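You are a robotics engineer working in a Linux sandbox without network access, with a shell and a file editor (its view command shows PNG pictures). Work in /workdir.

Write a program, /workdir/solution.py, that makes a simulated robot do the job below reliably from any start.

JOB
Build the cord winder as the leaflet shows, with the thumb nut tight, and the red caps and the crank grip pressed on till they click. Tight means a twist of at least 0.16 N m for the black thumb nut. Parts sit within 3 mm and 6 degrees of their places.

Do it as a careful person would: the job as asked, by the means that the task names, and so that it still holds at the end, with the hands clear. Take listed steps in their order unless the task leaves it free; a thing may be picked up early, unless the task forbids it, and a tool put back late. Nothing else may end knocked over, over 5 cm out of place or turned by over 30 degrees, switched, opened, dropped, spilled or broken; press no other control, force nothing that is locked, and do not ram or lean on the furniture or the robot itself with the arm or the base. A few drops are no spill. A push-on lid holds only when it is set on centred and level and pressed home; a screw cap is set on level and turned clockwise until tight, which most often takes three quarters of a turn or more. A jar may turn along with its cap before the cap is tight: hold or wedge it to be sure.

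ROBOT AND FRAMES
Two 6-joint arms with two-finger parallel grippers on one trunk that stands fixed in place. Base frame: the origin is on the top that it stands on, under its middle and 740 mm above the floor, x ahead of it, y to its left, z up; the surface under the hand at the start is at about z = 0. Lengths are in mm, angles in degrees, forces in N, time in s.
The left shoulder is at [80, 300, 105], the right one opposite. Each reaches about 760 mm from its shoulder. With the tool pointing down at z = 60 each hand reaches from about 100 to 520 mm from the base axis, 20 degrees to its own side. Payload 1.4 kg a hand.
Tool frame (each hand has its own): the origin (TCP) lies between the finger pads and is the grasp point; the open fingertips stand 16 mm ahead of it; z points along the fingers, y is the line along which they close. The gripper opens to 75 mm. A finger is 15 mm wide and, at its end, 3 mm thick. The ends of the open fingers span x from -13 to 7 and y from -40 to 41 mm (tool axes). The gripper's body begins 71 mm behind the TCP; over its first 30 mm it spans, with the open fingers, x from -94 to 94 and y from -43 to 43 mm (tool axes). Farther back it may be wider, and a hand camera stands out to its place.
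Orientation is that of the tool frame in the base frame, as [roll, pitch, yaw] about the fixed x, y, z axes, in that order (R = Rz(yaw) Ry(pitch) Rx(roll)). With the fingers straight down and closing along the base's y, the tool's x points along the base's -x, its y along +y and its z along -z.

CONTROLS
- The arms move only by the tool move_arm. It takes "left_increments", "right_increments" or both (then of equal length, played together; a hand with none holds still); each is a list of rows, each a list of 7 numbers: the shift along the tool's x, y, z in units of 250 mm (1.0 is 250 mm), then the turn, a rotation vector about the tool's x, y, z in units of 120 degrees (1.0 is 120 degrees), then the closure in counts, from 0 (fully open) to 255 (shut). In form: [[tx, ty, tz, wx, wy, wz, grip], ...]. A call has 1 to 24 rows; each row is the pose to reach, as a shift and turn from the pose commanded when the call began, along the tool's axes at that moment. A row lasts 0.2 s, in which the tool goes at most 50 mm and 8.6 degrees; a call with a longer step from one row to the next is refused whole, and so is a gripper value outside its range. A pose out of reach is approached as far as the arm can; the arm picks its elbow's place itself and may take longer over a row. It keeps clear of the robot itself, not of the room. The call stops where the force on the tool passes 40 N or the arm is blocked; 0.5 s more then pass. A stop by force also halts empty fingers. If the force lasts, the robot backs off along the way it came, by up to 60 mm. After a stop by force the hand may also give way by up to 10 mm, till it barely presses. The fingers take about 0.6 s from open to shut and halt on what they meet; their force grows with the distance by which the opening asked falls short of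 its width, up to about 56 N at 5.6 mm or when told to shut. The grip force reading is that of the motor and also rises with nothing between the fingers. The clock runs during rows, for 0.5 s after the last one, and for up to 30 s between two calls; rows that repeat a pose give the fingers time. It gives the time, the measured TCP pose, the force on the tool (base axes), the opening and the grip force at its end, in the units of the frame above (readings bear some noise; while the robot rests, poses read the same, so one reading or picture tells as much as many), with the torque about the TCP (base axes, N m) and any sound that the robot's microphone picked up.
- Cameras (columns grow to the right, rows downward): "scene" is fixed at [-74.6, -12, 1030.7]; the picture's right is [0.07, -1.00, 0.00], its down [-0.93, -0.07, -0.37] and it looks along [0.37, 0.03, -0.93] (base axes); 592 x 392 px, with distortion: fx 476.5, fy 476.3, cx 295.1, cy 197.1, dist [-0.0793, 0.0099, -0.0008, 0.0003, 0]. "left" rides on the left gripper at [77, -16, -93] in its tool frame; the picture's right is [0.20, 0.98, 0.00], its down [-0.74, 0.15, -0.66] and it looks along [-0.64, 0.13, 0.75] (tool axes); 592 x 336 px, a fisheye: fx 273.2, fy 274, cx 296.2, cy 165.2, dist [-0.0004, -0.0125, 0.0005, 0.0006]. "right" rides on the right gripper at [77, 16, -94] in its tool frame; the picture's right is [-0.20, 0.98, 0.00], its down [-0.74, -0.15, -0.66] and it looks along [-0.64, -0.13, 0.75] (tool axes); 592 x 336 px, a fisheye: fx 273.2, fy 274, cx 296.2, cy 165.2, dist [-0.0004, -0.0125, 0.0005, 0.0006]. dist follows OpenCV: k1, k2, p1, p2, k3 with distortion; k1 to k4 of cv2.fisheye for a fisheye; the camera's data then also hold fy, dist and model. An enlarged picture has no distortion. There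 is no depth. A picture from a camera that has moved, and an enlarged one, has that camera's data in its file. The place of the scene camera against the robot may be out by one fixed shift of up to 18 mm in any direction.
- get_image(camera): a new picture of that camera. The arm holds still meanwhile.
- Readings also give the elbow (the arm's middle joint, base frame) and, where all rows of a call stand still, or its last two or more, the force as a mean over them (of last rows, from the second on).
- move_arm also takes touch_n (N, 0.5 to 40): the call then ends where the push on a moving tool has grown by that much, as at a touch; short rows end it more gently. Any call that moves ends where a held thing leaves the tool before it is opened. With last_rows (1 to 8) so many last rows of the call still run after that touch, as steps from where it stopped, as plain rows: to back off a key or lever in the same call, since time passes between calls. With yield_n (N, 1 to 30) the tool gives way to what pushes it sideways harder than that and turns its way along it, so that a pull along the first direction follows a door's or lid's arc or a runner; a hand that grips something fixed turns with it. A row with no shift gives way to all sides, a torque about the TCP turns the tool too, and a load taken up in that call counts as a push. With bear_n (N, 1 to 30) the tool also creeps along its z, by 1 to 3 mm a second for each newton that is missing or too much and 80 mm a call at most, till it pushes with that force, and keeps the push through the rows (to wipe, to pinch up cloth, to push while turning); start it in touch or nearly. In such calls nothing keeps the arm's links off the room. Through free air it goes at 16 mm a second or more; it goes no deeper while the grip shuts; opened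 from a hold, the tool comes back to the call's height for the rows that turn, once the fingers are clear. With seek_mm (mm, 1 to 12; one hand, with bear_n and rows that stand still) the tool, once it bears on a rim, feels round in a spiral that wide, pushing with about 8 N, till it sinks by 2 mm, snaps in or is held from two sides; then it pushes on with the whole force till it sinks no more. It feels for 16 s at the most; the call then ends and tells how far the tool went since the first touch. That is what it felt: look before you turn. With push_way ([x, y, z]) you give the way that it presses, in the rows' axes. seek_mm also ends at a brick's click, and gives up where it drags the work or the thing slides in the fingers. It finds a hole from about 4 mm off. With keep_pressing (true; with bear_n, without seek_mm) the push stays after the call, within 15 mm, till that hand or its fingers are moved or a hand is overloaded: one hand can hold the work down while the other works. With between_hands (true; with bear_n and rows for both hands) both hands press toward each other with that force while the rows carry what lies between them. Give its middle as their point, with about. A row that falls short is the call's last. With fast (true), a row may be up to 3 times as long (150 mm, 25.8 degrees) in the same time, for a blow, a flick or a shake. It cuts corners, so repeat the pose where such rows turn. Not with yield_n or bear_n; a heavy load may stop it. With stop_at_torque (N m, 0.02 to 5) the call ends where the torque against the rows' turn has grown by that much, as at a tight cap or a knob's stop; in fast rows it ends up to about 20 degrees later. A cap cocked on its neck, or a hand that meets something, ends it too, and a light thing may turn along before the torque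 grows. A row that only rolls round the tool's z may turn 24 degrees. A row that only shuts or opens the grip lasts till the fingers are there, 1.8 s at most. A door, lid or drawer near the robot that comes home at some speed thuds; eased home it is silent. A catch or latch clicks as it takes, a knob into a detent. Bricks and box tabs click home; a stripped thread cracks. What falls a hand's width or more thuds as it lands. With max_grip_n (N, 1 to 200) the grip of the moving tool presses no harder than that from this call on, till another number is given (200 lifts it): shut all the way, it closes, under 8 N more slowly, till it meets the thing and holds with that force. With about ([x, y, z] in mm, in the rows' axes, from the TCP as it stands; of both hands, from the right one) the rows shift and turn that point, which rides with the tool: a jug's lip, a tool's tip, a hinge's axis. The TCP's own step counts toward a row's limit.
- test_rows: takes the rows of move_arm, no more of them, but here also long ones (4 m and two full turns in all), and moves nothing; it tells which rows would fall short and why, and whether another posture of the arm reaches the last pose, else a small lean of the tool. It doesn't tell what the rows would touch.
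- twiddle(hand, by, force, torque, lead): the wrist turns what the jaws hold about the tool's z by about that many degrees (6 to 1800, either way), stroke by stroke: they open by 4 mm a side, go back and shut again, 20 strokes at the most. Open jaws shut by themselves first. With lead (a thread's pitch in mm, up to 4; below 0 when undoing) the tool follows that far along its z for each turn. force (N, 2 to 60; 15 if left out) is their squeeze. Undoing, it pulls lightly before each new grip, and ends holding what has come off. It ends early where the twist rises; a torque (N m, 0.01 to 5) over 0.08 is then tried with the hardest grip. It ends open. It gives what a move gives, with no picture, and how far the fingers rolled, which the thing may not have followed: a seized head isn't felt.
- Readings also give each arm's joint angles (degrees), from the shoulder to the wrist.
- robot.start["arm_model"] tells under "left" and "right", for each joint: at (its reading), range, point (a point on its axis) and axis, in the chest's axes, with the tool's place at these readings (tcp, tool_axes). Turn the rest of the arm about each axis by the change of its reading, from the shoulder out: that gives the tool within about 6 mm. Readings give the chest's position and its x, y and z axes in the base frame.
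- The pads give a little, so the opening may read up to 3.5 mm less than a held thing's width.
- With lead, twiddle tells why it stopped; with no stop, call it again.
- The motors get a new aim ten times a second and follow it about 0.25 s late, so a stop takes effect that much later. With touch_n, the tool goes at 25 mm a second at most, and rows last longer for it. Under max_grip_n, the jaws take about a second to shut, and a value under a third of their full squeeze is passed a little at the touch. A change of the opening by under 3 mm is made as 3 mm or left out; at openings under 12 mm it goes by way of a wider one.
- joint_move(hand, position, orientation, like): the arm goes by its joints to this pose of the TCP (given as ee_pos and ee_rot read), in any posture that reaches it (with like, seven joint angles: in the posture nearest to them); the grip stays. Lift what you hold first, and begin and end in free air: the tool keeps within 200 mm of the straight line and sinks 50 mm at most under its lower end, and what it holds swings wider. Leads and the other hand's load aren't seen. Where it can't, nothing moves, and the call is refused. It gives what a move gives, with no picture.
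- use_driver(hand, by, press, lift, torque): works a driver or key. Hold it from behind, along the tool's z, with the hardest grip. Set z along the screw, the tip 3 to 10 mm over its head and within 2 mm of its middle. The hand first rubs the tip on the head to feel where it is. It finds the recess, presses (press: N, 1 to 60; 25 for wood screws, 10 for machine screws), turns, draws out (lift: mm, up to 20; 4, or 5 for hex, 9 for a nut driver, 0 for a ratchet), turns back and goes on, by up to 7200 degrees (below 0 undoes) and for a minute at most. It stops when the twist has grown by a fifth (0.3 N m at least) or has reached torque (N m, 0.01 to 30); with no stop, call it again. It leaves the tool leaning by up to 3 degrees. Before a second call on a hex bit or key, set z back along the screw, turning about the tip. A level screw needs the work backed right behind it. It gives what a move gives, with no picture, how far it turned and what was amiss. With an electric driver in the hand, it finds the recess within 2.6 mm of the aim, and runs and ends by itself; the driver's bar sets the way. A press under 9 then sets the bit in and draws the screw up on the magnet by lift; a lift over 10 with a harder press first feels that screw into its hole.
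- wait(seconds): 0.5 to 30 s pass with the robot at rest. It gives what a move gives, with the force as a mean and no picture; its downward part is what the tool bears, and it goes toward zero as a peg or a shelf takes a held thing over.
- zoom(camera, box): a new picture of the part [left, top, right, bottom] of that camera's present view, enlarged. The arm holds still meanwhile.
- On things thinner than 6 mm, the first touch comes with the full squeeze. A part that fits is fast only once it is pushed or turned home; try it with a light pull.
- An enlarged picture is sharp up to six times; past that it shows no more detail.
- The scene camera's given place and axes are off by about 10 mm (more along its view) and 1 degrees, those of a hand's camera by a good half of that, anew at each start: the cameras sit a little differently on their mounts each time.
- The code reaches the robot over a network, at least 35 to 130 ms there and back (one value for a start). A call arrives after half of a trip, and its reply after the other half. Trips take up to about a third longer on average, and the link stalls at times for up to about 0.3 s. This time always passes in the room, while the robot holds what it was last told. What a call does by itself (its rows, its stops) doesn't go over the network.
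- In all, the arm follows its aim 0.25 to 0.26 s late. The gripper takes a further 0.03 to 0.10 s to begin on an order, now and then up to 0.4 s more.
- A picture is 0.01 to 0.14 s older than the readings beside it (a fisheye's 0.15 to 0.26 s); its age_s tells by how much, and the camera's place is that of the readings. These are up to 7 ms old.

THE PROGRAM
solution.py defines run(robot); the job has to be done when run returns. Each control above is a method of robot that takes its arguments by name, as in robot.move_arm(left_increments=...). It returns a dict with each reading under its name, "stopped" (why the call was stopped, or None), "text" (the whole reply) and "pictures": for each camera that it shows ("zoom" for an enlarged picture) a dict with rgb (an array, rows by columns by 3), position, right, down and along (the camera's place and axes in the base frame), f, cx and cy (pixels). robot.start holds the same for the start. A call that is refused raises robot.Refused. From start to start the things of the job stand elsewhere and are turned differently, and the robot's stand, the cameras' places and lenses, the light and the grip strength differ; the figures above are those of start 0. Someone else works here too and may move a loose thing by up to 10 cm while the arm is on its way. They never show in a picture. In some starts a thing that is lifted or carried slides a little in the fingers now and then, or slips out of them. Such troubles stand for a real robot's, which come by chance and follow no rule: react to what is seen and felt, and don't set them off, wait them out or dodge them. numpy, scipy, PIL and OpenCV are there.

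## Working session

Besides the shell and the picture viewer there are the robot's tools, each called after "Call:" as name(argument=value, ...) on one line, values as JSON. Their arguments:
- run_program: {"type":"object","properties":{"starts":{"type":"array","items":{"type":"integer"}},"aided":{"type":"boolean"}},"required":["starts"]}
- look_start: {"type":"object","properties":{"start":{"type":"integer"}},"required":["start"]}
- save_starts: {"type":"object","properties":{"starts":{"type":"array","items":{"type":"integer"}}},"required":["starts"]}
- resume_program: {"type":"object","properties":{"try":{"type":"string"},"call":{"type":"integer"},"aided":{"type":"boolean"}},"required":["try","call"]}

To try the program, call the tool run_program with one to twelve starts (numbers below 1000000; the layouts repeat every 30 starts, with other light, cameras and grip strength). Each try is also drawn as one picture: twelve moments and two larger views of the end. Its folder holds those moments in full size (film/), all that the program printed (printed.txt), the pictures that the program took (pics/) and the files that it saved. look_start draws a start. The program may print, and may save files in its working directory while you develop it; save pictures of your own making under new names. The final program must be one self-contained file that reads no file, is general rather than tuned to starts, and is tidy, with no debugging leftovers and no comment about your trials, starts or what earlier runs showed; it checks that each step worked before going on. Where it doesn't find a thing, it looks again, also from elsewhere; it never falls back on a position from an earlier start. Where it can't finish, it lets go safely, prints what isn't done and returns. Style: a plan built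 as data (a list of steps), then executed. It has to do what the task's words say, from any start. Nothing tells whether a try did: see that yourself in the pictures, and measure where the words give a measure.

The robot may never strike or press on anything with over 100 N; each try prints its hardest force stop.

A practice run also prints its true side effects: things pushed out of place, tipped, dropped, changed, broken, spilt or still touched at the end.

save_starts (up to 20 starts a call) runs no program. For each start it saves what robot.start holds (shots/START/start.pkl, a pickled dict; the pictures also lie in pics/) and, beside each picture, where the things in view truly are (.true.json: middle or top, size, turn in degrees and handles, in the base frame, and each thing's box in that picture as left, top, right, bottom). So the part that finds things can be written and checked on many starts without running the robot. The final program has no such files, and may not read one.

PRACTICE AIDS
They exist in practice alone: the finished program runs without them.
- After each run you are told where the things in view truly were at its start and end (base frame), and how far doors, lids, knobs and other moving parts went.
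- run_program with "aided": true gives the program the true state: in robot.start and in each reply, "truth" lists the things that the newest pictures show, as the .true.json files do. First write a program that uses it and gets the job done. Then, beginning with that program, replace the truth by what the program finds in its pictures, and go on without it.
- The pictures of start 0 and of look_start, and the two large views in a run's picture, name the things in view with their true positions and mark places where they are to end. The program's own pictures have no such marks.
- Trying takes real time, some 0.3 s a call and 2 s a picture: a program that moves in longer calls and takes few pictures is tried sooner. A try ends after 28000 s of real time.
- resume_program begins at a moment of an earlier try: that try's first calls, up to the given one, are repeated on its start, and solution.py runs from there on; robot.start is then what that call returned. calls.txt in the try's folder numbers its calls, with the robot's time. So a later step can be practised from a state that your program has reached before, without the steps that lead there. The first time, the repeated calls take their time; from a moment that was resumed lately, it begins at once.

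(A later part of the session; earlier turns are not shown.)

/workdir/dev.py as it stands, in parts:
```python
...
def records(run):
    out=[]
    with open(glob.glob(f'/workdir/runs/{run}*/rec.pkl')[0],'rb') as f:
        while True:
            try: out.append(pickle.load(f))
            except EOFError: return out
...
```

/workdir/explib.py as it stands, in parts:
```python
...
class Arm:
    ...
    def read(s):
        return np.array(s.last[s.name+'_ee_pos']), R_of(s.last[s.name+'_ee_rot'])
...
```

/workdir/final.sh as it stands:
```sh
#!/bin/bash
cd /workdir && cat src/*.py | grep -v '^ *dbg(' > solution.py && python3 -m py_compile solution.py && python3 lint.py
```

```bash
cd /workdir && grep -A14 "STEP yellow" runs/055_start186/out.txt | cut -c1-200 | head -40; for d in runs/05[135]_*; do echo -n "$d: "; grep -A8 "STEP yellow" $d/out.txt | grep -m1 -A1 closed | tr '\n' ' ' | cut -c1-220; echo; done; python3 - <<'E'
exec(open('/workdir/dev.py').read())
R=records('055_start186')
for n in range(440,449): print(n,R[n][0],{k:v for k,v in R[n][1].items() if 'incr' not in k},R[n][2].get('t'),R[n][2].get('right_width'),R[n][2].get('right_grip_force'),R[n][2].get('right_force'),R[n][2].get('heard'))
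print(R[445][2]['text'])
E
```

```text
[434 528] STEP yellow disc right [ -22.58 -294.55] tilt 20 bearings -13 41 rating -1.2
[438 535] sight yellow disc [4.27 1.15 1.86] merit 0.83 q 0.87
[440 537] sight yellow disc [ 0.44 -0.74  0.3 ] merit 0.78 q 0.85
[442 539] closed 29.0 [-1.08 -0.43 -2.02]
[444 541] held q 0.87 change [ 0.85 -0.7  -0.11] [-0.07  0.23  0.04] at [ 5.29 -0.02 26.01] lean 0.8 w 29.0
[444 541] SABOTAGE row 16 of 24
[445 544] STOPPED stopped in row 8 (right hand): the held thing left the tool; the commanded pose is now the measured one 0.0 snap [  10.81 -244.05  132.78] 
[445 544] TROUBLE the right arm was stopped: stopped in row 8 (right hand): the held thing left the tool; the commanded pose is now the measured one 
[445 544] state 13 saved at call 445
[446 544] LOST yellow disc [  10.81 -244.05  132.78] 
[449 546] yellow disc 0.49 [   0. -267.    0.] [   0.33 -267.82] 0.84 
[450 546] STEP yellow disc right [   0.33 -267.82] tilt 27 bearings 14 65 rating -1.2
[453 549] sight yellow disc [-0.9   1.09  1.49] merit 0.85 q 0.87
[455 551] sight yellow disc [-0.11  0.21  0.22] merit 0.84 q 0.76
[457 554] closed 29.4 [-1.47 -0.11 -1.68]
[459 556] held q 0.89 change [ 0.31  0.21 -0.33] [ 0.1  -0.05  0.21] at [ 6.36 -0.   26.06] lean 1.1 w 29.4
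[461 562] held q 0.84 change [ 0.   -0.01 -0.01] [ 0.   -0.02  0.01] at [ 6.37 -0.02 26.04] lean 1.0 w 29.4
[461 562] fixture q 0.81 n 27 [-1.77  1.99  0.5 ] [0.19 0.17 0.08]
[463 563] held q 0.86 change [-0.02  0.01 -0.01] [-0.01 -0.01 -0.05] at [ 6.35 -0.01 26.03] lean 1.3 w 29.4
[463 563] fixture q 0.82 n 28 [-1.09  1.08  0.14] [0.12 0.12 0.18]
[463 563] miss [-2.71 -0.24] gap -0.1
[465 564] held q 0.85 change [-0.  0.  0.] [ 0.03 -0.01  0.04] at [ 6.35 -0.01 26.04] lean 1.0 w 29.4
[465 564] fixture q 0.85 n 29 [-1.22  1.53  0.18] [0.2  0.14 0.17]
[465 564] miss [-2.07  0.18] gap 2.9
[467 566] held q 0.85 change [ 0.01 -0.    0.01] [-0.01 -0.01  0.  ] at [ 6.35 -0.01 26.04] lean 0.3 w 29.4
[467 566] fixture q 0.79 n 28 [-0.79  1.54  0.14] [0.24 0.09 0.07]
runs/051_start140: [370 478] closed 29.4 [-1.06  0.48 -1.4 ] [372 479] held q 0.85 change [-0.06 -0.31  0.11] [ 0.25 -0.13 -0.25] at [ 4.28 -0.09 26.89] lean 0.9 w 29.4 

runs/051_start141: [390 507] closed 28.7 [ 0.13  0.88 -0.66] [392 509] held q 0.85 change [-0.1   0.92  0.62] [ 0.08 -0.05 -0.11] at [ 5.81  0.04 27.66] lean 1.0 w 28.7 

runs/051_start142: [376 490] closed 29.4 [-0.48  0.31 -1.63] [378 492] held q 0.84 change [ 0.1   0.07 -0.06] [ 0.03  0.   -0.18] at [ 4.92 -0.02 26.32] lean 0.9 w 29.4 

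runs/051_start143: [401 500] closed 28.8 [ 0.55 -1.   -0.23] [403 502] held q 0.86 change [-0.28 -0.85  0.59] [-0.17 -0.17 -0.2 ] at [ 8.42  0.08 27.28] lean 0.8 w 28.8 

runs/051_start144: [373 466] closed 28.7 [ 0.03 -0.01  0.99] [375 467] held q 0.87 change [-0.06  0.04  0.01] [-0.08 -0.07 -0.13] at [ 6.44  0.01 28.6 ] lean 0.5 w 28.7 

runs/051_start145: [371 493] closed 29.1 [-0.3  -0.06 -1.35] [373 495] held q 0.87 change [-0.15 -0.04  0.03] [-0.09 -0.03  0.05] at [ 5.14  0.03 26.55] lean 0.9 w 29.1 

runs/051_start146: [408 534] closed 29.4 [-1.3  -0.55 -0.37] [410 536] held q 0.87 change [ 0.09 -0.54  0.26] [-0.08  0.01  0.22] at [ 4.73  0.06 28.05] lean 0.6 w 29.4 

runs/051_start147: [365 472] closed 29.2 [-0.92  0.03 -1.33] [367 474] held q 0.84 change [0.08 0.04 0.03] [-0.22 -0.   -0.1 ] at [ 4.64  0.07 26.81] lean 0.9 w 29.2 

runs/051_start148: [376 471] closed 29.1 [-1.61  1.01 -0.34] [378 473] held q 0.86 change [-0.04  0.   -0.03] [ 0.13 -0.06 -0.03] at [ 3.94  0.14 28.01] lean 0.7 w 29.1 

runs/053_start170: [379 462] closed 29.1 [-1.58 -0.28  0.32] [381 464] held q 0.85 change [ 0.08 -1.08  0.06] [-0.12  0.04 -0.07] at [ 5.01  0.06 28.46] lean 0.6 w 29.1 

runs/053_start171: [401 510] closed 28.6 [-0.14 -0.68 -0.99] [403 512] held q 0.87 change [-0.   -0.64  0.13] [-0.02 -0.04  0.08] at [ 5.59  0.01 26.92] lean 1.0 w 28.6 

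runs/053_start172: 
runs/053_start173: [418 524] closed 29.1 [-1.48  0.62 -0.74] [420 525] held q 0.77 change [0.02 0.2  0.06] [-0.1   0.09 -0.07] at [ 6.36  0.09 27.36] lean 0.7 w 29.1 

runs/053_start174: [390 476] closed 28.8 [ 0.91  0.9  -1.37] [392 477] held q 0.86 change [-0.34  1.1   0.39] [0.06 0.09 0.23] at [ 5.68  0.06 26.62] lean 0.6 w 28.8 

runs/053_start175: [419 522] closed 29.2 [-0.17  0.35 -0.98] [421 523] held q 0.92 change [-0.36  0.46  0.29] [ 0.01 -0.04  0.08] at [ 7.51 -0.04 26.58] lean 1.4 w 29.2 

runs/053_start176: [417 520] closed 29.2 [-0.05 -0.3  -0.37] [419 522] held q 0.88 change [-0.24 -0.22  0.32] [ 0.03 -0.    0.18] at [ 5.58  0.15 27.69] lean 0.9 w 29.2 

runs/053_start177: [375 466] closed 29.1 [-0.06  0.08 -1.27] [377 468] held q 0.86 change [-0.14  0.12  0.05] [0.08 0.02 0.13] at [ 5.28  0.06 26.59] lean 1.1 w 29.1 

runs/053_start178: [407 517] closed 29.3 [ 0.    0.7  -0.25] [409 518] held q 0.84 change [0.02 0.63 0.16] [-0.12  0.05 -0.15] at [ 5.59  0.15 27.75] lean 0.3 w 29.3 

runs/055_start179: 
runs/055_start180: 
runs/055_start181: [420 524] closed 28.9 [ 1.41 -0.56  0.02] [422 526] held q 0.87 change [-0.56 -0.25 -0.48] [-0.05 -0.08 -0.03] at [ 6.91  0.09 26.71] lean 0.6 w 28.9 

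runs/055_start182: 
runs/055_start183: [438 561] closed 29.2 [-0.97  0.32  0.15] [440 562] held q 0.87 change [-1.39  0.13 -0.38] [-0.14 -0.14 -0.1 ] at [ 3.65  0.06 27.81] lean 0.6 w 29.2 

runs/055_start184: [377 478] closed 29.1 [-1.43  0.01 -1.89] [379 479] held q 0.88 change [ 0.09  0.18 -0.38] [-0.09  0.03 -0.23] at [ 4.03  0.19 26.04] lean 0.9 w 29.1 

runs/055_start185: [407 487] closed 28.6 [0.21 0.4  0.32] [409 488] held q 0.87 change [ 0.15  0.5  -0.8 ] [-0.2   0.03 -0.06] at [ 8.46  0.12 26.72] lean 0.3 w 28.6 

runs/055_start186: [442 539] closed 29.0 [-1.08 -0.43 -2.02] [444 541] held q 0.87 change [ 0.85 -0.7  -0.11] [-0.07  0.23  0.04] at [ 5.29 -0.02 26.01] lean 0.8 w 29.0 

runs/055_start187: [434 546] closed 28.9 [-0.84  0.   -0.93] [436 548] held q 0.87 change [-0.08 -0.3  -0.44] [ 0.04 -0.02  0.12] at [ 4.75 -0.05 26.67] lean 0.6 w 28.9 

440 zoom {'camera': 'right', 'box': [145.2724338387894, 0.0, 453.3274338128664, 308.054999974077]} None None None None None
441 move_arm {} 538.1 42.7 0.0 [-0.6, 0.5, 1.9] None
442 move_arm {} 539.3 29.0 55.3 [1.5, 1.2, 2.2] None
443 move_arm {} 540.8 29.0 55.0 [1.8, -0.5, -3.0] None
444 zoom {'camera': 'right', 'box': [131.14971327477565, 0.0, 467.14971327477565, 336.0]} None None None None None
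445 move_arm {} 543.8 0.0 42.4 [-0.4, 0.3, -0.3] None
446 get_image {'camera': 'scene'} None None None None None
447 move_arm {} 545.3 0.0 42.6 [-1.3, -0.2, -1.7] None
448 move_arm {} 546.2 0.0 42.5 [-0.8, -0.8, -0.6] None
t: 543.8
left_ee_pos: [261.9, 396.1, 174.8]
left_ee_rot: [179.1, 11.4, -156.2]
left_force: [0.9, -0.2, 1.0]
left_torque: [0.02, -0.04, -0.01]
left_width: 28.0
left_grip_force: 0.0
left_joint angles: [-24.7, -10.3, 0.0, 101.7, 77.2, 90.7, -0.9]
left_elbow: [34.9, 288.9, 365.1]
right_ee_pos: [343.5, -305.1, 134.0]
right_ee_rot: [179.2, 21.6, 177.0]
right_force: [-0.4, 0.3, -0.3]
right_torque: [0.0, 0.03, 0.01]
right_width: 0.0
right_grip_force: 42.4
right_joint angles: [-1.4, -7.9, 0.0, 110.1, 56.2, 89.8, 1.5]
right_elbow: [44.1, -300.1, 367.0]
right joints allow a turn about the tool's z of: [120.0, -120.0]
chest position: [-0.0, 0.0, 105.0]
chest axes: [[1.0, 0.0, 0.0], [0.0, 1.0, 0.0], [0.0, 0.0, 1.0]]
stopped in row 8 (right hand): the held thing left the tool; the commanded pose is now the measured one
```

View /workdir/runs/055_start179/film.png

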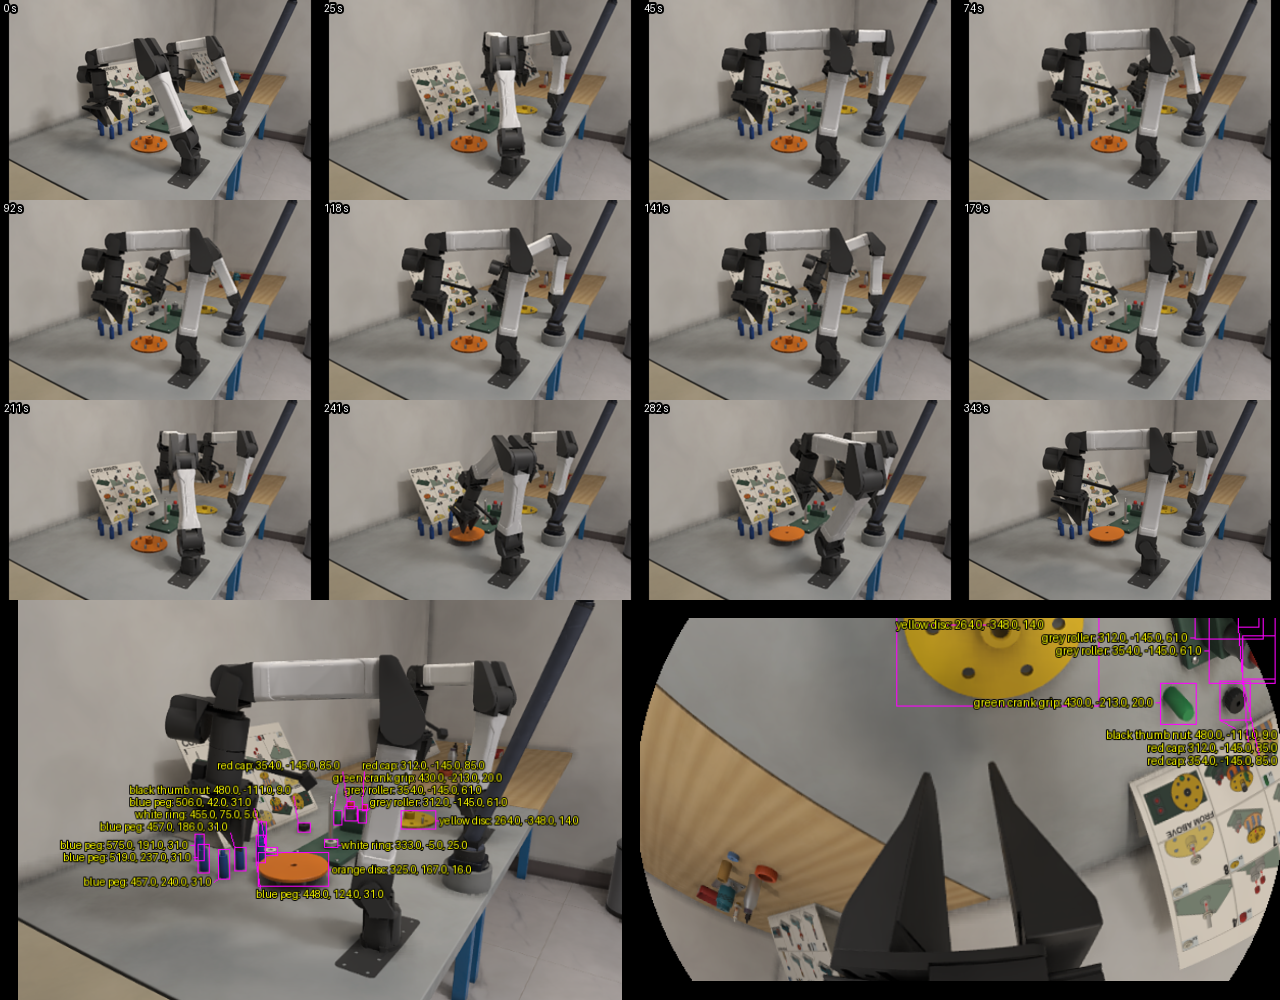

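```bash
cd /workdir && rm -rf old/src_v10 && cp -r src old/src_v10 && ./final.sh && diff old/solution_v9_final.py solution.py; awk 'length>120' solution.py | wc -l; grep -n -E "dbg|lean\(|_tb|_step\(" solution.py | head
```

```text
2276 lines
unused globals []
unused attrs set()
unused locals pegs_upright {'attempt'}
unused locals tighten {'attempt'}
unused locals crank_to_front {'attempt'}
unused locals mask {'weight'}
1211a1212,1236
> def rated(view, part, others, fit):
>     """The part as the fit has moved it, with its merit."""
>     part = Part(part.kind, fit.move @ part.pose)
>     part.merit = fit.quality * likeness(view, part, others)
>     return part
> 
> 
> def fit_propped(view, part, others):
>     """A disc at any height and slant, going by the patch of its colour that most overlaps its place."""
>     patches = cv2.connectedComponents((view.colour(part.kind.colour) > 0.5).astype(np.uint8))[1]
>     overlaps = np.bincount(patches[view.cover([part]) > 0], minlength=2)[1:]
>     if overlaps.max() < 100:
>         return part
>     rays = view.rays(cv2.convexHull(np.argwhere(patches.T == overlaps.argmax() + 1))[:, 0])
>     first, second = rays[list(divmod((rays @ rays.T).argmin(), len(rays)))]
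>     distance = 2 * part.kind.radius / np.linalg.norm(first - second)
>     pose = shift(*(view.camera[:3, 3] + distance * unit(first + second)))
>     for reach in (25, 15, 6):
>         windows = narrowing(reach * view.focal / distance)
>         pose = Fit([(view, [Body(part.solids[:3], pose)], others)], carry(pose, DISC_TOP * UP),
>                    [reach] * 5 + [0.01], windows + [4], windows[-2:] + [4, 3]).move @ pose
>     part = Part(part.kind, turned_to_marks(view, part.kind, pose, others))
>     return rated(view, part, others, Fit([(view, [part], others)], part.middle, [3] * 6, (), windows + [4, 3, 2.5, 2]))
> 
> 
1221,1223c1246,1248
<     part = Part(part.kind, fit.move @ part.pose)
<     part.merit = fit.quality * likeness(view, part, others)
<     return part
---
>     part = rated(view, part, others, fit)
>     rival = fit_propped(view, part, others) if part.kind.marks and part.merit < 0.55 else part
>     return rival if rival.merit > max(part.merit + 0.2, 0.4) and rival.pose[2, 3] > -5 else part
1324,1326c1349,1351
<         for floor in table.floors():
<             for kind, count in table.missing():
<                 table.parts += find_parts(views, kind.postures, floor, table.bodies(), count)
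---
>         for kind, count in table.missing():
>             finds = [find_parts(views, kind.postures, floor, table.bodies(), count) for floor in table.floors()]
>             table.parts += max(finds, key=lambda parts: sum(part.merit for part in parts))
1445a1471,1475
>     def pick_pose(self, foot, bearing):
>         """The tool as it takes the part, leaning along with it."""
>         leaning = motion(np.r_[0, 0, 0, aligning(UP, self.part.pose[:3, 2])], foot)
>         return leaning @ grasp_pose(foot, self.part.kind, bearing, self.tilt)
> 
1447c1477
<         tool = grasp_pose(self.part.pose[:3, 3], self.part.kind, bearing, self.tilt)
---
>         tool = self.pick_pose(self.part.pose[:3, 3], bearing)
1546c1576
<     part.pose = shift(*pose[:2, 3], part.pose[2, 3]) @ spin(2, heading(pose[:2, 0]))
---
>     part.pose = pose if part.kind.marks else shift(*pose[:2, 3], part.pose[2, 3]) @ spin(2, heading(pose[:2, 0]))
1599c1629
<         return grasp_pose(foot, kind, grasp.pick_bearing, grasp.tilt) @ shift(z=-back)
---
>         return grasp.pick_pose(foot, grasp.pick_bearing) @ shift(z=-back)
0
```

Call:
run_program(starts=[200,201,202,203,204,205,206,207,208,209])

```text
start 200: the program ran to its end; ended at 893 s after 584 calls; force stops 0; side effects: none; picture: runs/056_start200/film.png
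truly, at the start (base frame, mm): orange disc middle [254.0, 189.0, 16.0], turned -111.0 degrees; yellow disc middle [228.0, -338.0, 14.0], turned -65.0 degrees; white ring middle [540.0, -10.0, 5.0], turned -98.0 degrees; white ring middle [447.0, 22.0, 5.0], turned -85.0 degrees; blue peg middle [404.0, 295.0, 31.0], turned -83.0 degrees; blue peg middle [387.0, 193.0, 31.0], turned -93.0 degrees; blue peg middle [435.0, 125.0, 31.0], turned -91.0 degrees; blue peg middle [461.0, 191.0, 31.0], turned -124.0 degrees; blue peg middle [546.0, 94.0, 31.0], turned -88.0 degrees; blue peg middle [502.0, 148.0, 31.0], turned -115.0 degrees; grey roller middle [538.0, -195.0, 15.0], turned -72.0 degrees; grey roller middle [458.0, -274.0, 15.0], turned -59.0 degrees; black thumb nut middle [451.0, -85.0, 9.0], turned -68.0 degrees; green crank grip middle [507.0, -91.0, 20.0], turned -114.0 degrees; red cap middle [508.0, -134.0, 8.0], turned -114.0 degrees; red cap middle [401.0, -400.0, 8.0], turned -110.0 degrees
truly, at the end (base frame, mm): orange disc middle [333.0, -5.0, 46.0], turned 91.0 degrees; yellow disc middle [333.0, -5.0, 102.0], turned -90.0 degrees; white ring middle [333.0, -5.0, 121.0], turned 160.0 degrees; white ring middle [333.0, -5.0, 25.0], turned -105.0 degrees; blue peg middle [289.0, -32.0, 69.0], turned 153.0 degrees; blue peg middle [288.0, 20.0, 69.0], turned 106.0 degrees; blue peg middle [334.0, -57.0, 69.0], turned 106.0 degrees; blue peg middle [333.0, 47.0, 69.0], turned 79.0 degrees; blue peg middle [378.0, 22.0, 69.0], turned 147.0 degrees; blue peg middle [379.0, -30.0, 69.0], turned 124.0 degrees; grey roller middle [312.0, -145.0, 61.0], turned -73.0 degrees; grey roller middle [354.0, -145.0, 61.0], turned -35.0 degrees; black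 thumb nut middle [333.0, -5.0, 136.0], turned -72.0 degrees; green crank grip middle [273.0, -5.0, 116.0], turned 116.0 degrees; red cap middle [312.0, -145.0, 85.0], turned -154.0 degrees; red cap middle [354.0, -145.0, 85.0], turned -68.0 degrees
upper white ring: the green crank grip doesn't rest as it seemed to
The cord winder is built.

start 201: the program ran to its end; ended at 919 s after 615 calls; force stops 0; side effects: none; picture: runs/056_start201/film.png
truly, at the start (base frame, mm): orange disc middle [314.0, 194.0, 16.0], turned -117.0 degrees; yellow disc middle [315.0, -316.0, 14.0], turned -79.0 degrees; white ring middle [445.0, 32.0, 5.0], turned -112.0 degrees; white ring middle [503.0, -81.0, 5.0], turned -84.0 degrees; blue peg middle [321.0, 323.0, 31.0], turned -89.0 degrees; blue peg middle [463.0, 208.0, 31.0], turned -89.0 degrees; blue peg middle [450.0, 165.0, 31.0], turned -78.0 degrees; blue peg middle [488.0, 278.0, 31.0], turned -97.0 degrees; blue peg middle [452.0, 121.0, 31.0], turned -57.0 degrees; blue peg middle [504.0, 64.0, 31.0], turned -79.0 degrees; grey roller middle [444.0, -240.0, 15.0], turned -106.0 degrees; grey roller middle [462.0, -334.0, 15.0], turned -116.0 degrees; black thumb nut middle [443.0, -74.0, 9.0], turned -121.0 degrees; green crank grip middle [466.0, -143.0, 20.0], turned -99.0 degrees; red cap middle [502.0, -253.0, 8.0], turned -97.0 degrees; red cap middle [514.0, -311.0, 8.0], turned -80.0 degrees
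truly, at the end (base frame, mm): orange disc middle [332.0, -5.0, 46.0], turned 151.0 degrees; yellow disc middle [333.0, -5.0, 102.0], turned -90.0 degrees; white ring middle [333.0, -5.0, 25.0], turned -128.0 degrees; white ring middle [333.0, -5.0, 121.0], turned -149.0 degrees; blue peg middle [333.0, -57.0, 69.0], turned -163.0 degrees; blue peg middle [378.0, -31.0, 69.0], turned 160.0 degrees; blue peg middle [288.0, -31.0, 69.0], turned 178.0 degrees; blue peg middle [287.0, 21.0, 69.0], turned 159.0 degrees; blue peg middle [377.0, 22.0, 69.0], turned -108.0 degrees; blue peg middle [332.0, 47.0, 69.0], turned 157.0 degrees; grey roller middle [354.0, -145.0, 61.0], turned -87.0 degrees; grey roller middle [312.0, -145.0, 61.0], turned -99.0 degrees; black thumb nut middle [333.0, -5.0, 136.0], turned -87.0 degrees; green crank grip middle [273.0, -4.0, 116.0], turned -149.0 degrees; red cap middle [354.0, -145.0, 85.0], turned -75.0 degrees; red cap middle [312.0, -145.0, 85.0], turned -47.0 degrees
upper white ring: the white ring isn't where it was
The cord winder is built.

start 202: the program ran to its end; ended at 936 s after 583 calls; force stops 0; side effects: none; picture: runs/056_start202/film.png
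truly, at the start (base frame, mm): orange disc middle [305.0, 242.0, 16.0], turned -125.0 degrees; yellow disc middle [275.0, -341.0, 14.0], turned -79.0 degrees; white ring middle [439.0, 55.0, 5.0], turned -99.0 degrees; white ring middle [446.0, -34.0, 5.0], turned -121.0 degrees; blue peg middle [564.0, 183.0, 31.0], turned -104.0 degrees; blue peg middle [468.0, 224.0, 31.0], turned -83.0 degrees; blue peg middle [401.0, 111.0, 31.0], turned -99.0 degrees; blue peg middle [589.0, 234.0, 31.0], turned -68.0 degrees; blue peg middle [445.0, 132.0, 31.0], turned -101.0 degrees; blue peg middle [501.0, 187.0, 31.0], turned -94.0 degrees; grey roller middle [421.0, -227.0, 15.0], turned -69.0 degrees; grey roller middle [405.0, -286.0, 15.0], turned -80.0 degrees; black thumb nut middle [452.0, -106.0, 9.0], turned -114.0 degrees; green crank grip middle [506.0, -131.0, 20.0], turned -74.0 degrees; red cap middle [472.0, -316.0, 8.0], turned -116.0 degrees; red cap middle [530.0, -338.0, 8.0], turned -61.0 degrees
truly, at the end (base frame, mm): orange disc middle [333.0, -5.0, 46.0], turned 151.0 degrees; yellow disc middle [333.0, -5.0, 102.0], turned -90.0 degrees; white ring middle [333.0, -5.0, 25.0], turned -119.0 degrees; white ring middle [333.0, -5.0, 121.0], turned -168.0 degrees; blue peg middle [378.0, 22.0, 69.0], turned -174.0 degrees; blue peg middle [289.0, -31.0, 69.0], turned 166.0 degrees; blue peg middle [334.0, -57.0, 69.0], turned -135.0 degrees; blue peg middle [332.0, 47.0, 69.0], turned -152.0 degrees; blue peg middle [378.0, -30.0, 69.0], turned 152.0 degrees; blue peg middle [288.0, 21.0, 69.0], turned 166.0 degrees; grey roller middle [312.0, -145.0, 61.0], turned -69.0 degrees; grey roller middle [354.0, -145.0, 61.0], turned -53.0 degrees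; black thumb nut middle [333.0, -5.0, 136.0], turned -111.0 degrees; green crank grip middle [273.0, -5.0, 116.0], turned -121.0 degrees; red cap middle [354.0, -145.0, 85.0], turned -85.0 degrees; red cap middle [312.0, -145.0, 85.0], turned -23.0 degrees
The cord winder is built.

start 203: the program ran to its end; ended at 925 s after 572 calls; force stops 0; side effects: none; picture: runs/056_start203/film.png
truly, at the start (base frame, mm): orange disc middle [248.0, 216.0, 16.0], turned -80.0 degrees; yellow disc middle [259.0, -281.0, 14.0], turned -112.0 degrees; white ring middle [497.0, 60.0, 5.0], turned -70.0 degrees; white ring middle [448.0, -16.0, 5.0], turned -70.0 degrees; blue peg middle [398.0, 214.0, 31.0], turned -127.0 degrees; blue peg middle [369.0, 111.0, 31.0], turned -70.0 degrees; blue peg middle [419.0, 157.0, 31.0], turned -80.0 degrees; blue peg middle [495.0, 295.0, 31.0], turned -109.0 degrees; blue peg middle [452.0, 258.0, 31.0], turned -100.0 degrees; blue peg middle [497.0, 194.0, 31.0], turned -126.0 degrees; grey roller middle [428.0, -234.0, 15.0], turned -71.0 degrees; grey roller middle [429.0, -362.0, 15.0], turned -86.0 degrees; black thumb nut middle [442.0, -112.0, 9.0], turned -65.0 degrees; green crank grip middle [446.0, -167.0, 20.0], turned -97.0 degrees; red cap middle [496.0, -274.0, 8.0], turned -111.0 degrees; red cap middle [413.0, -315.0, 8.0], turned -105.0 degrees
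truly, at the end (base frame, mm): orange disc middle [334.0, -5.0, 46.0], turned -89.0 degrees; yellow disc middle [334.0, -5.0, 102.0], turned -90.0 degrees; white ring middle [334.0, -5.0, 121.0], turned -94.0 degrees; white ring middle [333.0, -5.0, 25.0], turned -80.0 degrees; blue peg middle [335.0, -57.0, 69.0], turned -178.0 degrees; blue peg middle [379.0, -30.0, 69.0], turned -47.0 degrees; blue peg middle [378.0, 22.0, 69.0], turned -123.0 degrees; blue peg middle [333.0, 47.0, 69.0], turned -127.0 degrees; blue peg middle [289.0, -32.0, 69.0], turned -145.0 degrees; blue peg middle [288.0, 20.0, 69.0], turned -139.0 degrees; grey roller middle [312.0, -145.0, 61.0], turned -69.0 degrees; grey roller middle [354.0, -145.0, 61.0], turned -49.0 degrees; black thumb nut middle [333.0, -5.0, 136.0], turned -76.0 degrees; green crank grip middle [274.0, -5.0, 116.0], turned -67.0 degrees; red cap middle [312.0, -145.0, 85.0], turned -83.0 degrees; red cap middle [354.0, -145.0, 85.0], turned -74.0 degrees
The cord winder is built.

start 204: the program ran to its end; ended at 859 s after 563 calls; force stops 0; side effects: none; picture: runs/056_start204/film.png
truly, at the start (base frame, mm): orange disc middle [288.0, 180.0, 16.0], turned -79.0 degrees; yellow disc middle [235.0, -304.0, 14.0], turned -92.0 degrees; white ring middle [460.0, 66.0, 5.0], turned -96.0 degrees; white ring middle [444.0, -15.0, 5.0], turned -59.0 degrees; blue peg middle [389.0, 299.0, 31.0], turned -58.0 degrees; blue peg middle [437.0, 166.0, 31.0], turned -75.0 degrees; blue peg middle [509.0, 58.0, 31.0], turned -71.0 degrees; blue peg middle [457.0, 237.0, 31.0], turned -86.0 degrees; blue peg middle [405.0, 243.0, 31.0], turned -102.0 degrees; blue peg middle [502.0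, 117.0, 31.0], turned -99.0 degrees; grey roller middle [371.0, -289.0, 15.0], turned -83.0 degrees; grey roller middle [374.0, -372.0, 15.0], turned -120.0 degrees; black thumb nut middle [447.0, -90.0, 9.0], turned -81.0 degrees; green crank grip middle [364.0, -240.0, 20.0], turned -109.0 degrees; red cap middle [516.0, -166.0, 8.0], turned -105.0 degrees; red cap middle [521.0, -237.0, 8.0], turned -102.0 degrees
truly, at the end (base frame, mm): orange disc middle [333.0, -5.0, 46.0], turned -149.0 degrees; yellow disc middle [333.0, -5.0, 102.0], turned -90.0 degrees; white ring middle [333.0, -5.0, 121.0], turned -163.0 degrees; white ring middle [333.0, -5.0, 25.0], turned -41.0 degrees; blue peg middle [333.0, -57.0, 69.0], turned -124.0 degrees; blue peg middle [378.0, -31.0, 69.0], turned 175.0 degrees; blue peg middle [332.0, 47.0, 69.0], turned -129.0 degrees; blue peg middle [287.0, 20.0, 69.0], turned 170.0 degrees; blue peg middle [288.0, -32.0, 69.0], turned 146.0 degrees; blue peg middle [378.0, 21.0, 69.0], turned -157.0 degrees; grey roller middle [354.0, -145.0, 61.0], turned -68.0 degrees; grey roller middle [312.0, -145.0, 61.0], turned -93.0 degrees; black thumb nut middle [333.0, -5.0, 136.0], turned -101.0 degrees; green crank grip middle [273.0, -5.0, 116.0], turned -134.0 degrees; red cap middle [312.0, -145.0, 85.0], turned -90.0 degrees; red cap middle [354.0, -145.0, 85.0], turned -82.0 degrees
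The cord winder is built.

start 205: the program ran to its end; ended at 870 s after 582 calls; force stops 0; side effects: none; picture: runs/056_start205/film.png
truly, at the start (base frame, mm): orange disc middle [257.0, 206.0, 16.0], turned -104.0 degrees; yellow disc middle [276.0, -279.0, 14.0], turned -103.0 degrees; white ring middle [449.0, 32.0, 5.0], turned -106.0 degrees; white ring middle [453.0, -32.0, 5.0], turned -114.0 degrees; blue peg middle [397.0, 285.0, 31.0], turned -80.0 degrees; blue peg middle [449.0, 191.0, 31.0], turned -103.0 degrees; blue peg middle [445.0, 140.0, 31.0], turned -115.0 degrees; blue peg middle [453.0, 237.0, 31.0], turned -114.0 degrees; blue peg middle [456.0, 100.0, 31.0], turned -79.0 degrees; blue peg middle [403.0, 128.0, 31.0], turned -67.0 degrees; grey roller middle [405.0, -242.0, 15.0], turned -95.0 degrees; grey roller middle [419.0, -352.0, 15.0], turned -108.0 degrees; black thumb nut middle [469.0, -104.0, 9.0], turned -56.0 degrees; green crank grip middle [465.0, -222.0, 20.0], turned -84.0 degrees; red cap middle [524.0, -257.0, 8.0], turned -126.0 degrees; red cap middle [435.0, -297.0, 8.0], turned -99.0 degrees
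truly, at the end (base frame, mm): orange disc middle [333.0, -5.0, 46.0], turned 151.0 degrees; yellow disc middle [333.0, -5.0, 102.0], turned -91.0 degrees; white ring middle [333.0, -5.0, 25.0], turned -114.0 degrees; white ring middle [333.0, -5.0, 121.0], turned -154.0 degrees; blue peg middle [333.0, -57.0, 69.0], turned -142.0 degrees; blue peg middle [287.0, 21.0, 69.0], turned 164.0 degrees; blue peg middle [377.0, 21.0, 69.0], turned -180.0 degrees; blue peg middle [378.0, -30.0, 69.0], turned 127.0 degrees; blue peg middle [332.0, 47.0, 69.0], turned 154.0 degrees; blue peg middle [288.0, -31.0, 69.0], turned -180.0 degrees; grey roller middle [354.0, -145.0, 61.0], turned -76.0 degrees; grey roller middle [312.0, -145.0, 61.0], turned -87.0 degrees; black thumb nut middle [333.0, -5.0, 136.0], turned -58.0 degrees; green crank grip middle [273.0, -4.0, 116.0], turned -104.0 degrees; red cap middle [312.0, -145.0, 85.0], turned -99.0 degrees; red cap middle [354.0, -145.0, 85.0], turned -72.0 degrees
The cord winder is built.

start 206: the program ran to its end; ended at 1051 s after 666 calls; force stops 1, the hardest at 41 N; side effects: none; picture: runs/056_start206/film.png
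truly, at the start (base frame, mm): orange disc middle [312.0, 231.0, 16.0], turned -58.0 degrees; yellow disc middle [275.0, -316.0, 14.0], turned -64.0 degrees; white ring middle [433.0, 47.0, 5.0], turned -85.0 degrees; white ring middle [450.0, -26.0, 5.0], turned -98.0 degrees; blue peg middle [467.0, 255.0, 31.0], turned -105.0 degrees; blue peg middle [457.0, 172.0, 31.0], turned -79.0 degrees; blue peg middle [504.0, 39.0, 31.0], turned -88.0 degrees; blue peg middle [445.0, 324.0, 31.0], turned -94.0 degrees; blue peg middle [467.0, 92.0, 31.0], turned -111.0 degrees; blue peg middle [505.0, 145.0, 31.0], turned -90.0 degrees; grey roller middle [442.0, -219.0, 15.0], turned -128.0 degrees; grey roller middle [446.0, -284.0, 15.0], turned -74.0 degrees; black thumb nut middle [446.0, -116.0, 9.0], turned -90.0 degrees; green crank grip middle [498.0, -102.0, 20.0], turned -110.0 degrees; red cap middle [508.0, -219.0, 8.0], turned -56.0 degrees; red cap middle [470.0, -361.0, 8.0], turned -104.0 degrees
truly, at the end (base frame, mm): orange disc middle [333.0, -5.0, 46.0], turned -151.0 degrees; yellow disc middle [333.0, -5.0, 102.0], turned -92.0 degrees; white ring middle [333.0, -5.0, 25.0], turned -100.0 degrees; white ring middle [333.0, -5.0, 121.0], turned -149.0 degrees; blue peg middle [287.0, -30.0, 69.0], turned 128.0 degrees; blue peg middle [377.0, -32.0, 69.0], turned 165.0 degrees; blue peg middle [334.0, 47.0, 69.0], turned -149.0 degrees; blue peg middle [331.0, -57.0, 69.0], turned -165.0 degrees; blue peg middle [288.0, 22.0, 69.0], turned 163.0 degrees; blue peg middle [378.0, 20.0, 69.0], turned -154.0 degrees; grey roller middle [312.0, -145.0, 61.0], turned -128.0 degrees; grey roller middle [354.0, -145.0, 61.0], turned -49.0 degrees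; black thumb nut middle [333.0, -5.0, 136.0], turned -99.0 degrees; green crank grip middle [273.0, -2.0, 116.0], turned -159.0 degrees; red cap middle [312.0, -145.0, 85.0], turned -36.0 degrees
green crank grip: the right arm was stopped: stopped in row 4 (right hand): the force on the tool passed its limit at 41 N (the readings are from after the stop); the commanded pose is now the measured one
The cord winder is built.

start 207: the program ran to its end; ended at 939 s after 589 calls; force stops 0; side effects: none; picture: runs/056_start207/film.png
truly, at the start (base frame, mm): orange disc middle [186.0, 183.0, 16.0], turned -85.0 degrees; yellow disc middle [282.0, -325.0, 14.0], turned -58.0 degrees; white ring middle [503.0, 5.0, 5.0], turned -90.0 degrees; white ring middle [437.0, 4.0, 5.0], turned -68.0 degrees; blue peg middle [398.0, 197.0, 31.0], turned -87.0 degrees; blue peg middle [328.0, 250.0, 31.0], turned -75.0 degrees; blue peg middle [417.0, 101.0, 31.0], turned -67.0 degrees; blue peg middle [487.0, 295.0, 31.0], turned -95.0 degrees; blue peg middle [480.0, 256.0, 31.0], turned -78.0 degrees; blue peg middle [500.0, 170.0, 31.0], turned -111.0 degrees; grey roller middle [444.0, -211.0, 15.0], turned -92.0 degrees; grey roller middle [426.0, -294.0, 15.0], turned -89.0 degrees; black thumb nut middle [488.0, -85.0, 9.0], turned -95.0 degrees; green crank grip middle [437.0, -91.0, 20.0], turned -127.0 degrees; red cap middle [488.0, -220.0, 8.0], turned -92.0 degrees; red cap middle [415.0, -416.0, 8.0], turned -93.0 degrees
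truly, at the end (base frame, mm): orange disc middle [333.0, -4.0, 46.0], turned -149.0 degrees; yellow disc middle [333.0, -4.0, 102.0], turned -90.0 degrees; white ring middle [333.0, -4.0, 121.0], turned -155.0 degrees; white ring middle [333.0, -5.0, 25.0], turned -96.0 degrees; blue peg middle [289.0, -31.0, 69.0], turned 169.0 degrees; blue peg middle [334.0, -56.0, 69.0], turned -129.0 degrees; blue peg middle [379.0, -29.0, 69.0], turned -169.0 degrees; blue peg middle [378.0, 23.0, 69.0], turned -176.0 degrees; blue peg middle [287.0, 21.0, 69.0], turned -126.0 degrees; blue peg middle [332.0, 47.0, 69.0], turned 174.0 degrees; grey roller middle [312.0, -145.0, 61.0], turned -93.0 degrees; grey roller middle [354.0, -145.0, 61.0], turned -62.0 degrees; black thumb nut middle [333.0, -5.0, 136.0], turned -55.0 degrees; green crank grip middle [273.0, -5.0, 116.0], turned 146.0 degrees; red cap middle [312.0, -145.0, 85.0], turned -71.0 degrees; red cap middle [354.0, -145.0, 85.0], turned -48.0 degrees
The cord winder is built.

start 208: the program ran to its end; ended at 901 s after 598 calls; force stops 0; side effects: none; picture: runs/056_start208/film.png
truly, at the start (base frame, mm): orange disc middle [226.0, 197.0, 16.0], turned -58.0 degrees; yellow disc middle [214.0, -306.0, 14.0], turned -85.0 degrees; white ring middle [526.0, 29.0, 5.0], turned -100.0 degrees; white ring middle [436.0, 3.0, 5.0], turned -102.0 degrees; blue peg middle [368.0, 175.0, 31.0], turned -72.0 degrees; blue peg middle [365.0, 117.0, 31.0], turned -104.0 degrees; blue peg middle [518.0, 85.0, 31.0], turned -54.0 degrees; blue peg middle [424.0, 203.0, 31.0], turned -52.0 degrees; blue peg middle [421.0, 155.0, 31.0], turned -103.0 degrees; blue peg middle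 [467.0, 175.0, 31.0], turned -112.0 degrees; grey roller middle [426.0, -237.0, 15.0], turned -99.0 degrees; grey roller middle [406.0, -357.0, 15.0], turned -111.0 degrees; black thumb nut middle [508.0, -32.0, 9.0], turned -91.0 degrees; green crank grip middle [469.0, -181.0, 20.0], turned -89.0 degrees; red cap middle [440.0, -143.0, 8.0], turned -68.0 degrees; red cap middle [375.0, -291.0, 8.0], turned -123.0 degrees
truly, at the end (base frame, mm): orange disc middle [333.0, -5.0, 46.0], turned -148.0 degrees; yellow disc middle [333.0, -5.0, 102.0], turned -90.0 degrees; white ring middle [333.0, -5.0, 121.0], turned 169.0 degrees; white ring middle [333.0, -5.0, 25.0], turned -128.0 degrees; blue peg middle [289.0, -32.0, 69.0], turned -176.0 degrees; blue peg middle [334.0, -57.0, 69.0], turned -143.0 degrees; blue peg middle [332.0, 47.0, 69.0], turned -119.0 degrees; blue peg middle [379.0, -30.0, 69.0], turned -164.0 degrees; blue peg middle [287.0, 20.0, 69.0], turned 166.0 degrees; blue peg middle [377.0, 22.0, 69.0], turned -176.0 degrees; grey roller middle [354.0, -145.0, 61.0], turned -89.0 degrees; grey roller middle [312.0, -145.0, 61.0], turned -83.0 degrees; black thumb nut middle [333.0, -5.0, 136.0], turned -80.0 degrees; green crank grip middle [273.0, -5.0, 116.0], turned -119.0 degrees; red cap middle [312.0, -145.0, 85.0], turned -68.0 degrees; red cap middle [354.0, -145.0, 85.0], turned -96.0 degrees
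grey roller 1: the grey roller isn't where it was
The cord winder is built.

start 209: the program ran to its end; ended at 921 s after 583 calls; force stops 0; side effects: none; picture: runs/056_start209/film.png
truly, at the start (base frame, mm): orange disc middle [287.0, 206.0, 16.0], turned -73.0 degrees; yellow disc middle [264.0, -348.0, 14.0], turned -121.0 degrees; white ring middle [455.0, 75.0, 5.0], turned -73.0 degrees; white ring middle [448.0, 17.0, 5.0], turned -64.0 degrees; blue peg middle [457.0, 240.0, 31.0], turned -108.0 degrees; blue peg middle [457.0, 186.0, 31.0], turned -94.0 degrees; blue peg middle [448.0, 124.0, 31.0], turned -59.0 degrees; blue peg middle [519.0, 237.0, 31.0], turned -105.0 degrees; blue peg middle [575.0, 191.0, 31.0], turned -71.0 degrees; blue peg middle [506.0, 42.0, 31.0], turned -100.0 degrees; grey roller middle [504.0, -190.0, 15.0], turned -86.0 degrees; grey roller middle [424.0, -330.0, 15.0], turned -127.0 degrees; black thumb nut middle [480.0, -111.0, 9.0], turned -84.0 degrees; green crank grip middle [430.0, -213.0, 20.0], turned -68.0 degrees; red cap middle [497.0, -259.0, 8.0], turned -122.0 degrees; red cap middle [432.0, -275.0, 8.0], turned -114.0 degrees
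truly, at the end (base frame, mm): orange disc middle [333.0, -5.0, 46.0], turned -148.0 degrees; yellow disc middle [333.0, -5.0, 102.0], turned -89.0 degrees; white ring middle [333.0, -5.0, 121.0], turned -152.0 degrees; white ring middle [333.0, -5.0, 25.0], turned -83.0 degrees; blue peg middle [334.0, -57.0, 69.0], turned -165.0 degrees; blue peg middle [288.0, -32.0, 69.0], turned 161.0 degrees; blue peg middle [378.0, -30.0, 69.0], turned -166.0 degrees; blue peg middle [287.0, 20.0, 69.0], turned 159.0 degrees; blue peg middle [331.0, 47.0, 69.0], turned -139.0 degrees; blue peg middle [377.0, 22.0, 69.0], turned -141.0 degrees; grey roller middle [312.0, -145.0, 61.0], turned -88.0 degrees; grey roller middle [354.0, -145.0, 61.0], turned -94.0 degrees; black thumb nut middle [333.0, -5.0, 136.0], turned -78.0 degrees; green crank grip middle [273.0, -6.0, 116.0], turned -94.0 degrees; red cap middle [312.0, -145.0, 85.0], turned -95.0 degrees; red cap middle [354.0, -145.0, 85.0], turned -89.0 degrees
orange disc: the orange disc has been moved
The cord winder is built.
```

```bash
cd /workdir && ls runs/056_start206 && cat runs/056_start206/printed.txt | tail -40 && grep -n -i "force\|stop" runs/056_start206/calls.txt | tail -20; wc -l runs/056_start206/calls.txt
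```

```text
calls.txt
film
film.png
pics
printed.txt
solution.py
green crank grip: the right arm was stopped: stopped in row 4 (right hand): the force on the tool passed its limit at 41 N (the readings are from after the stop); the commanded pose is now the measured one
The cord winder is built.
666 runs/056_start206/calls.txt
```

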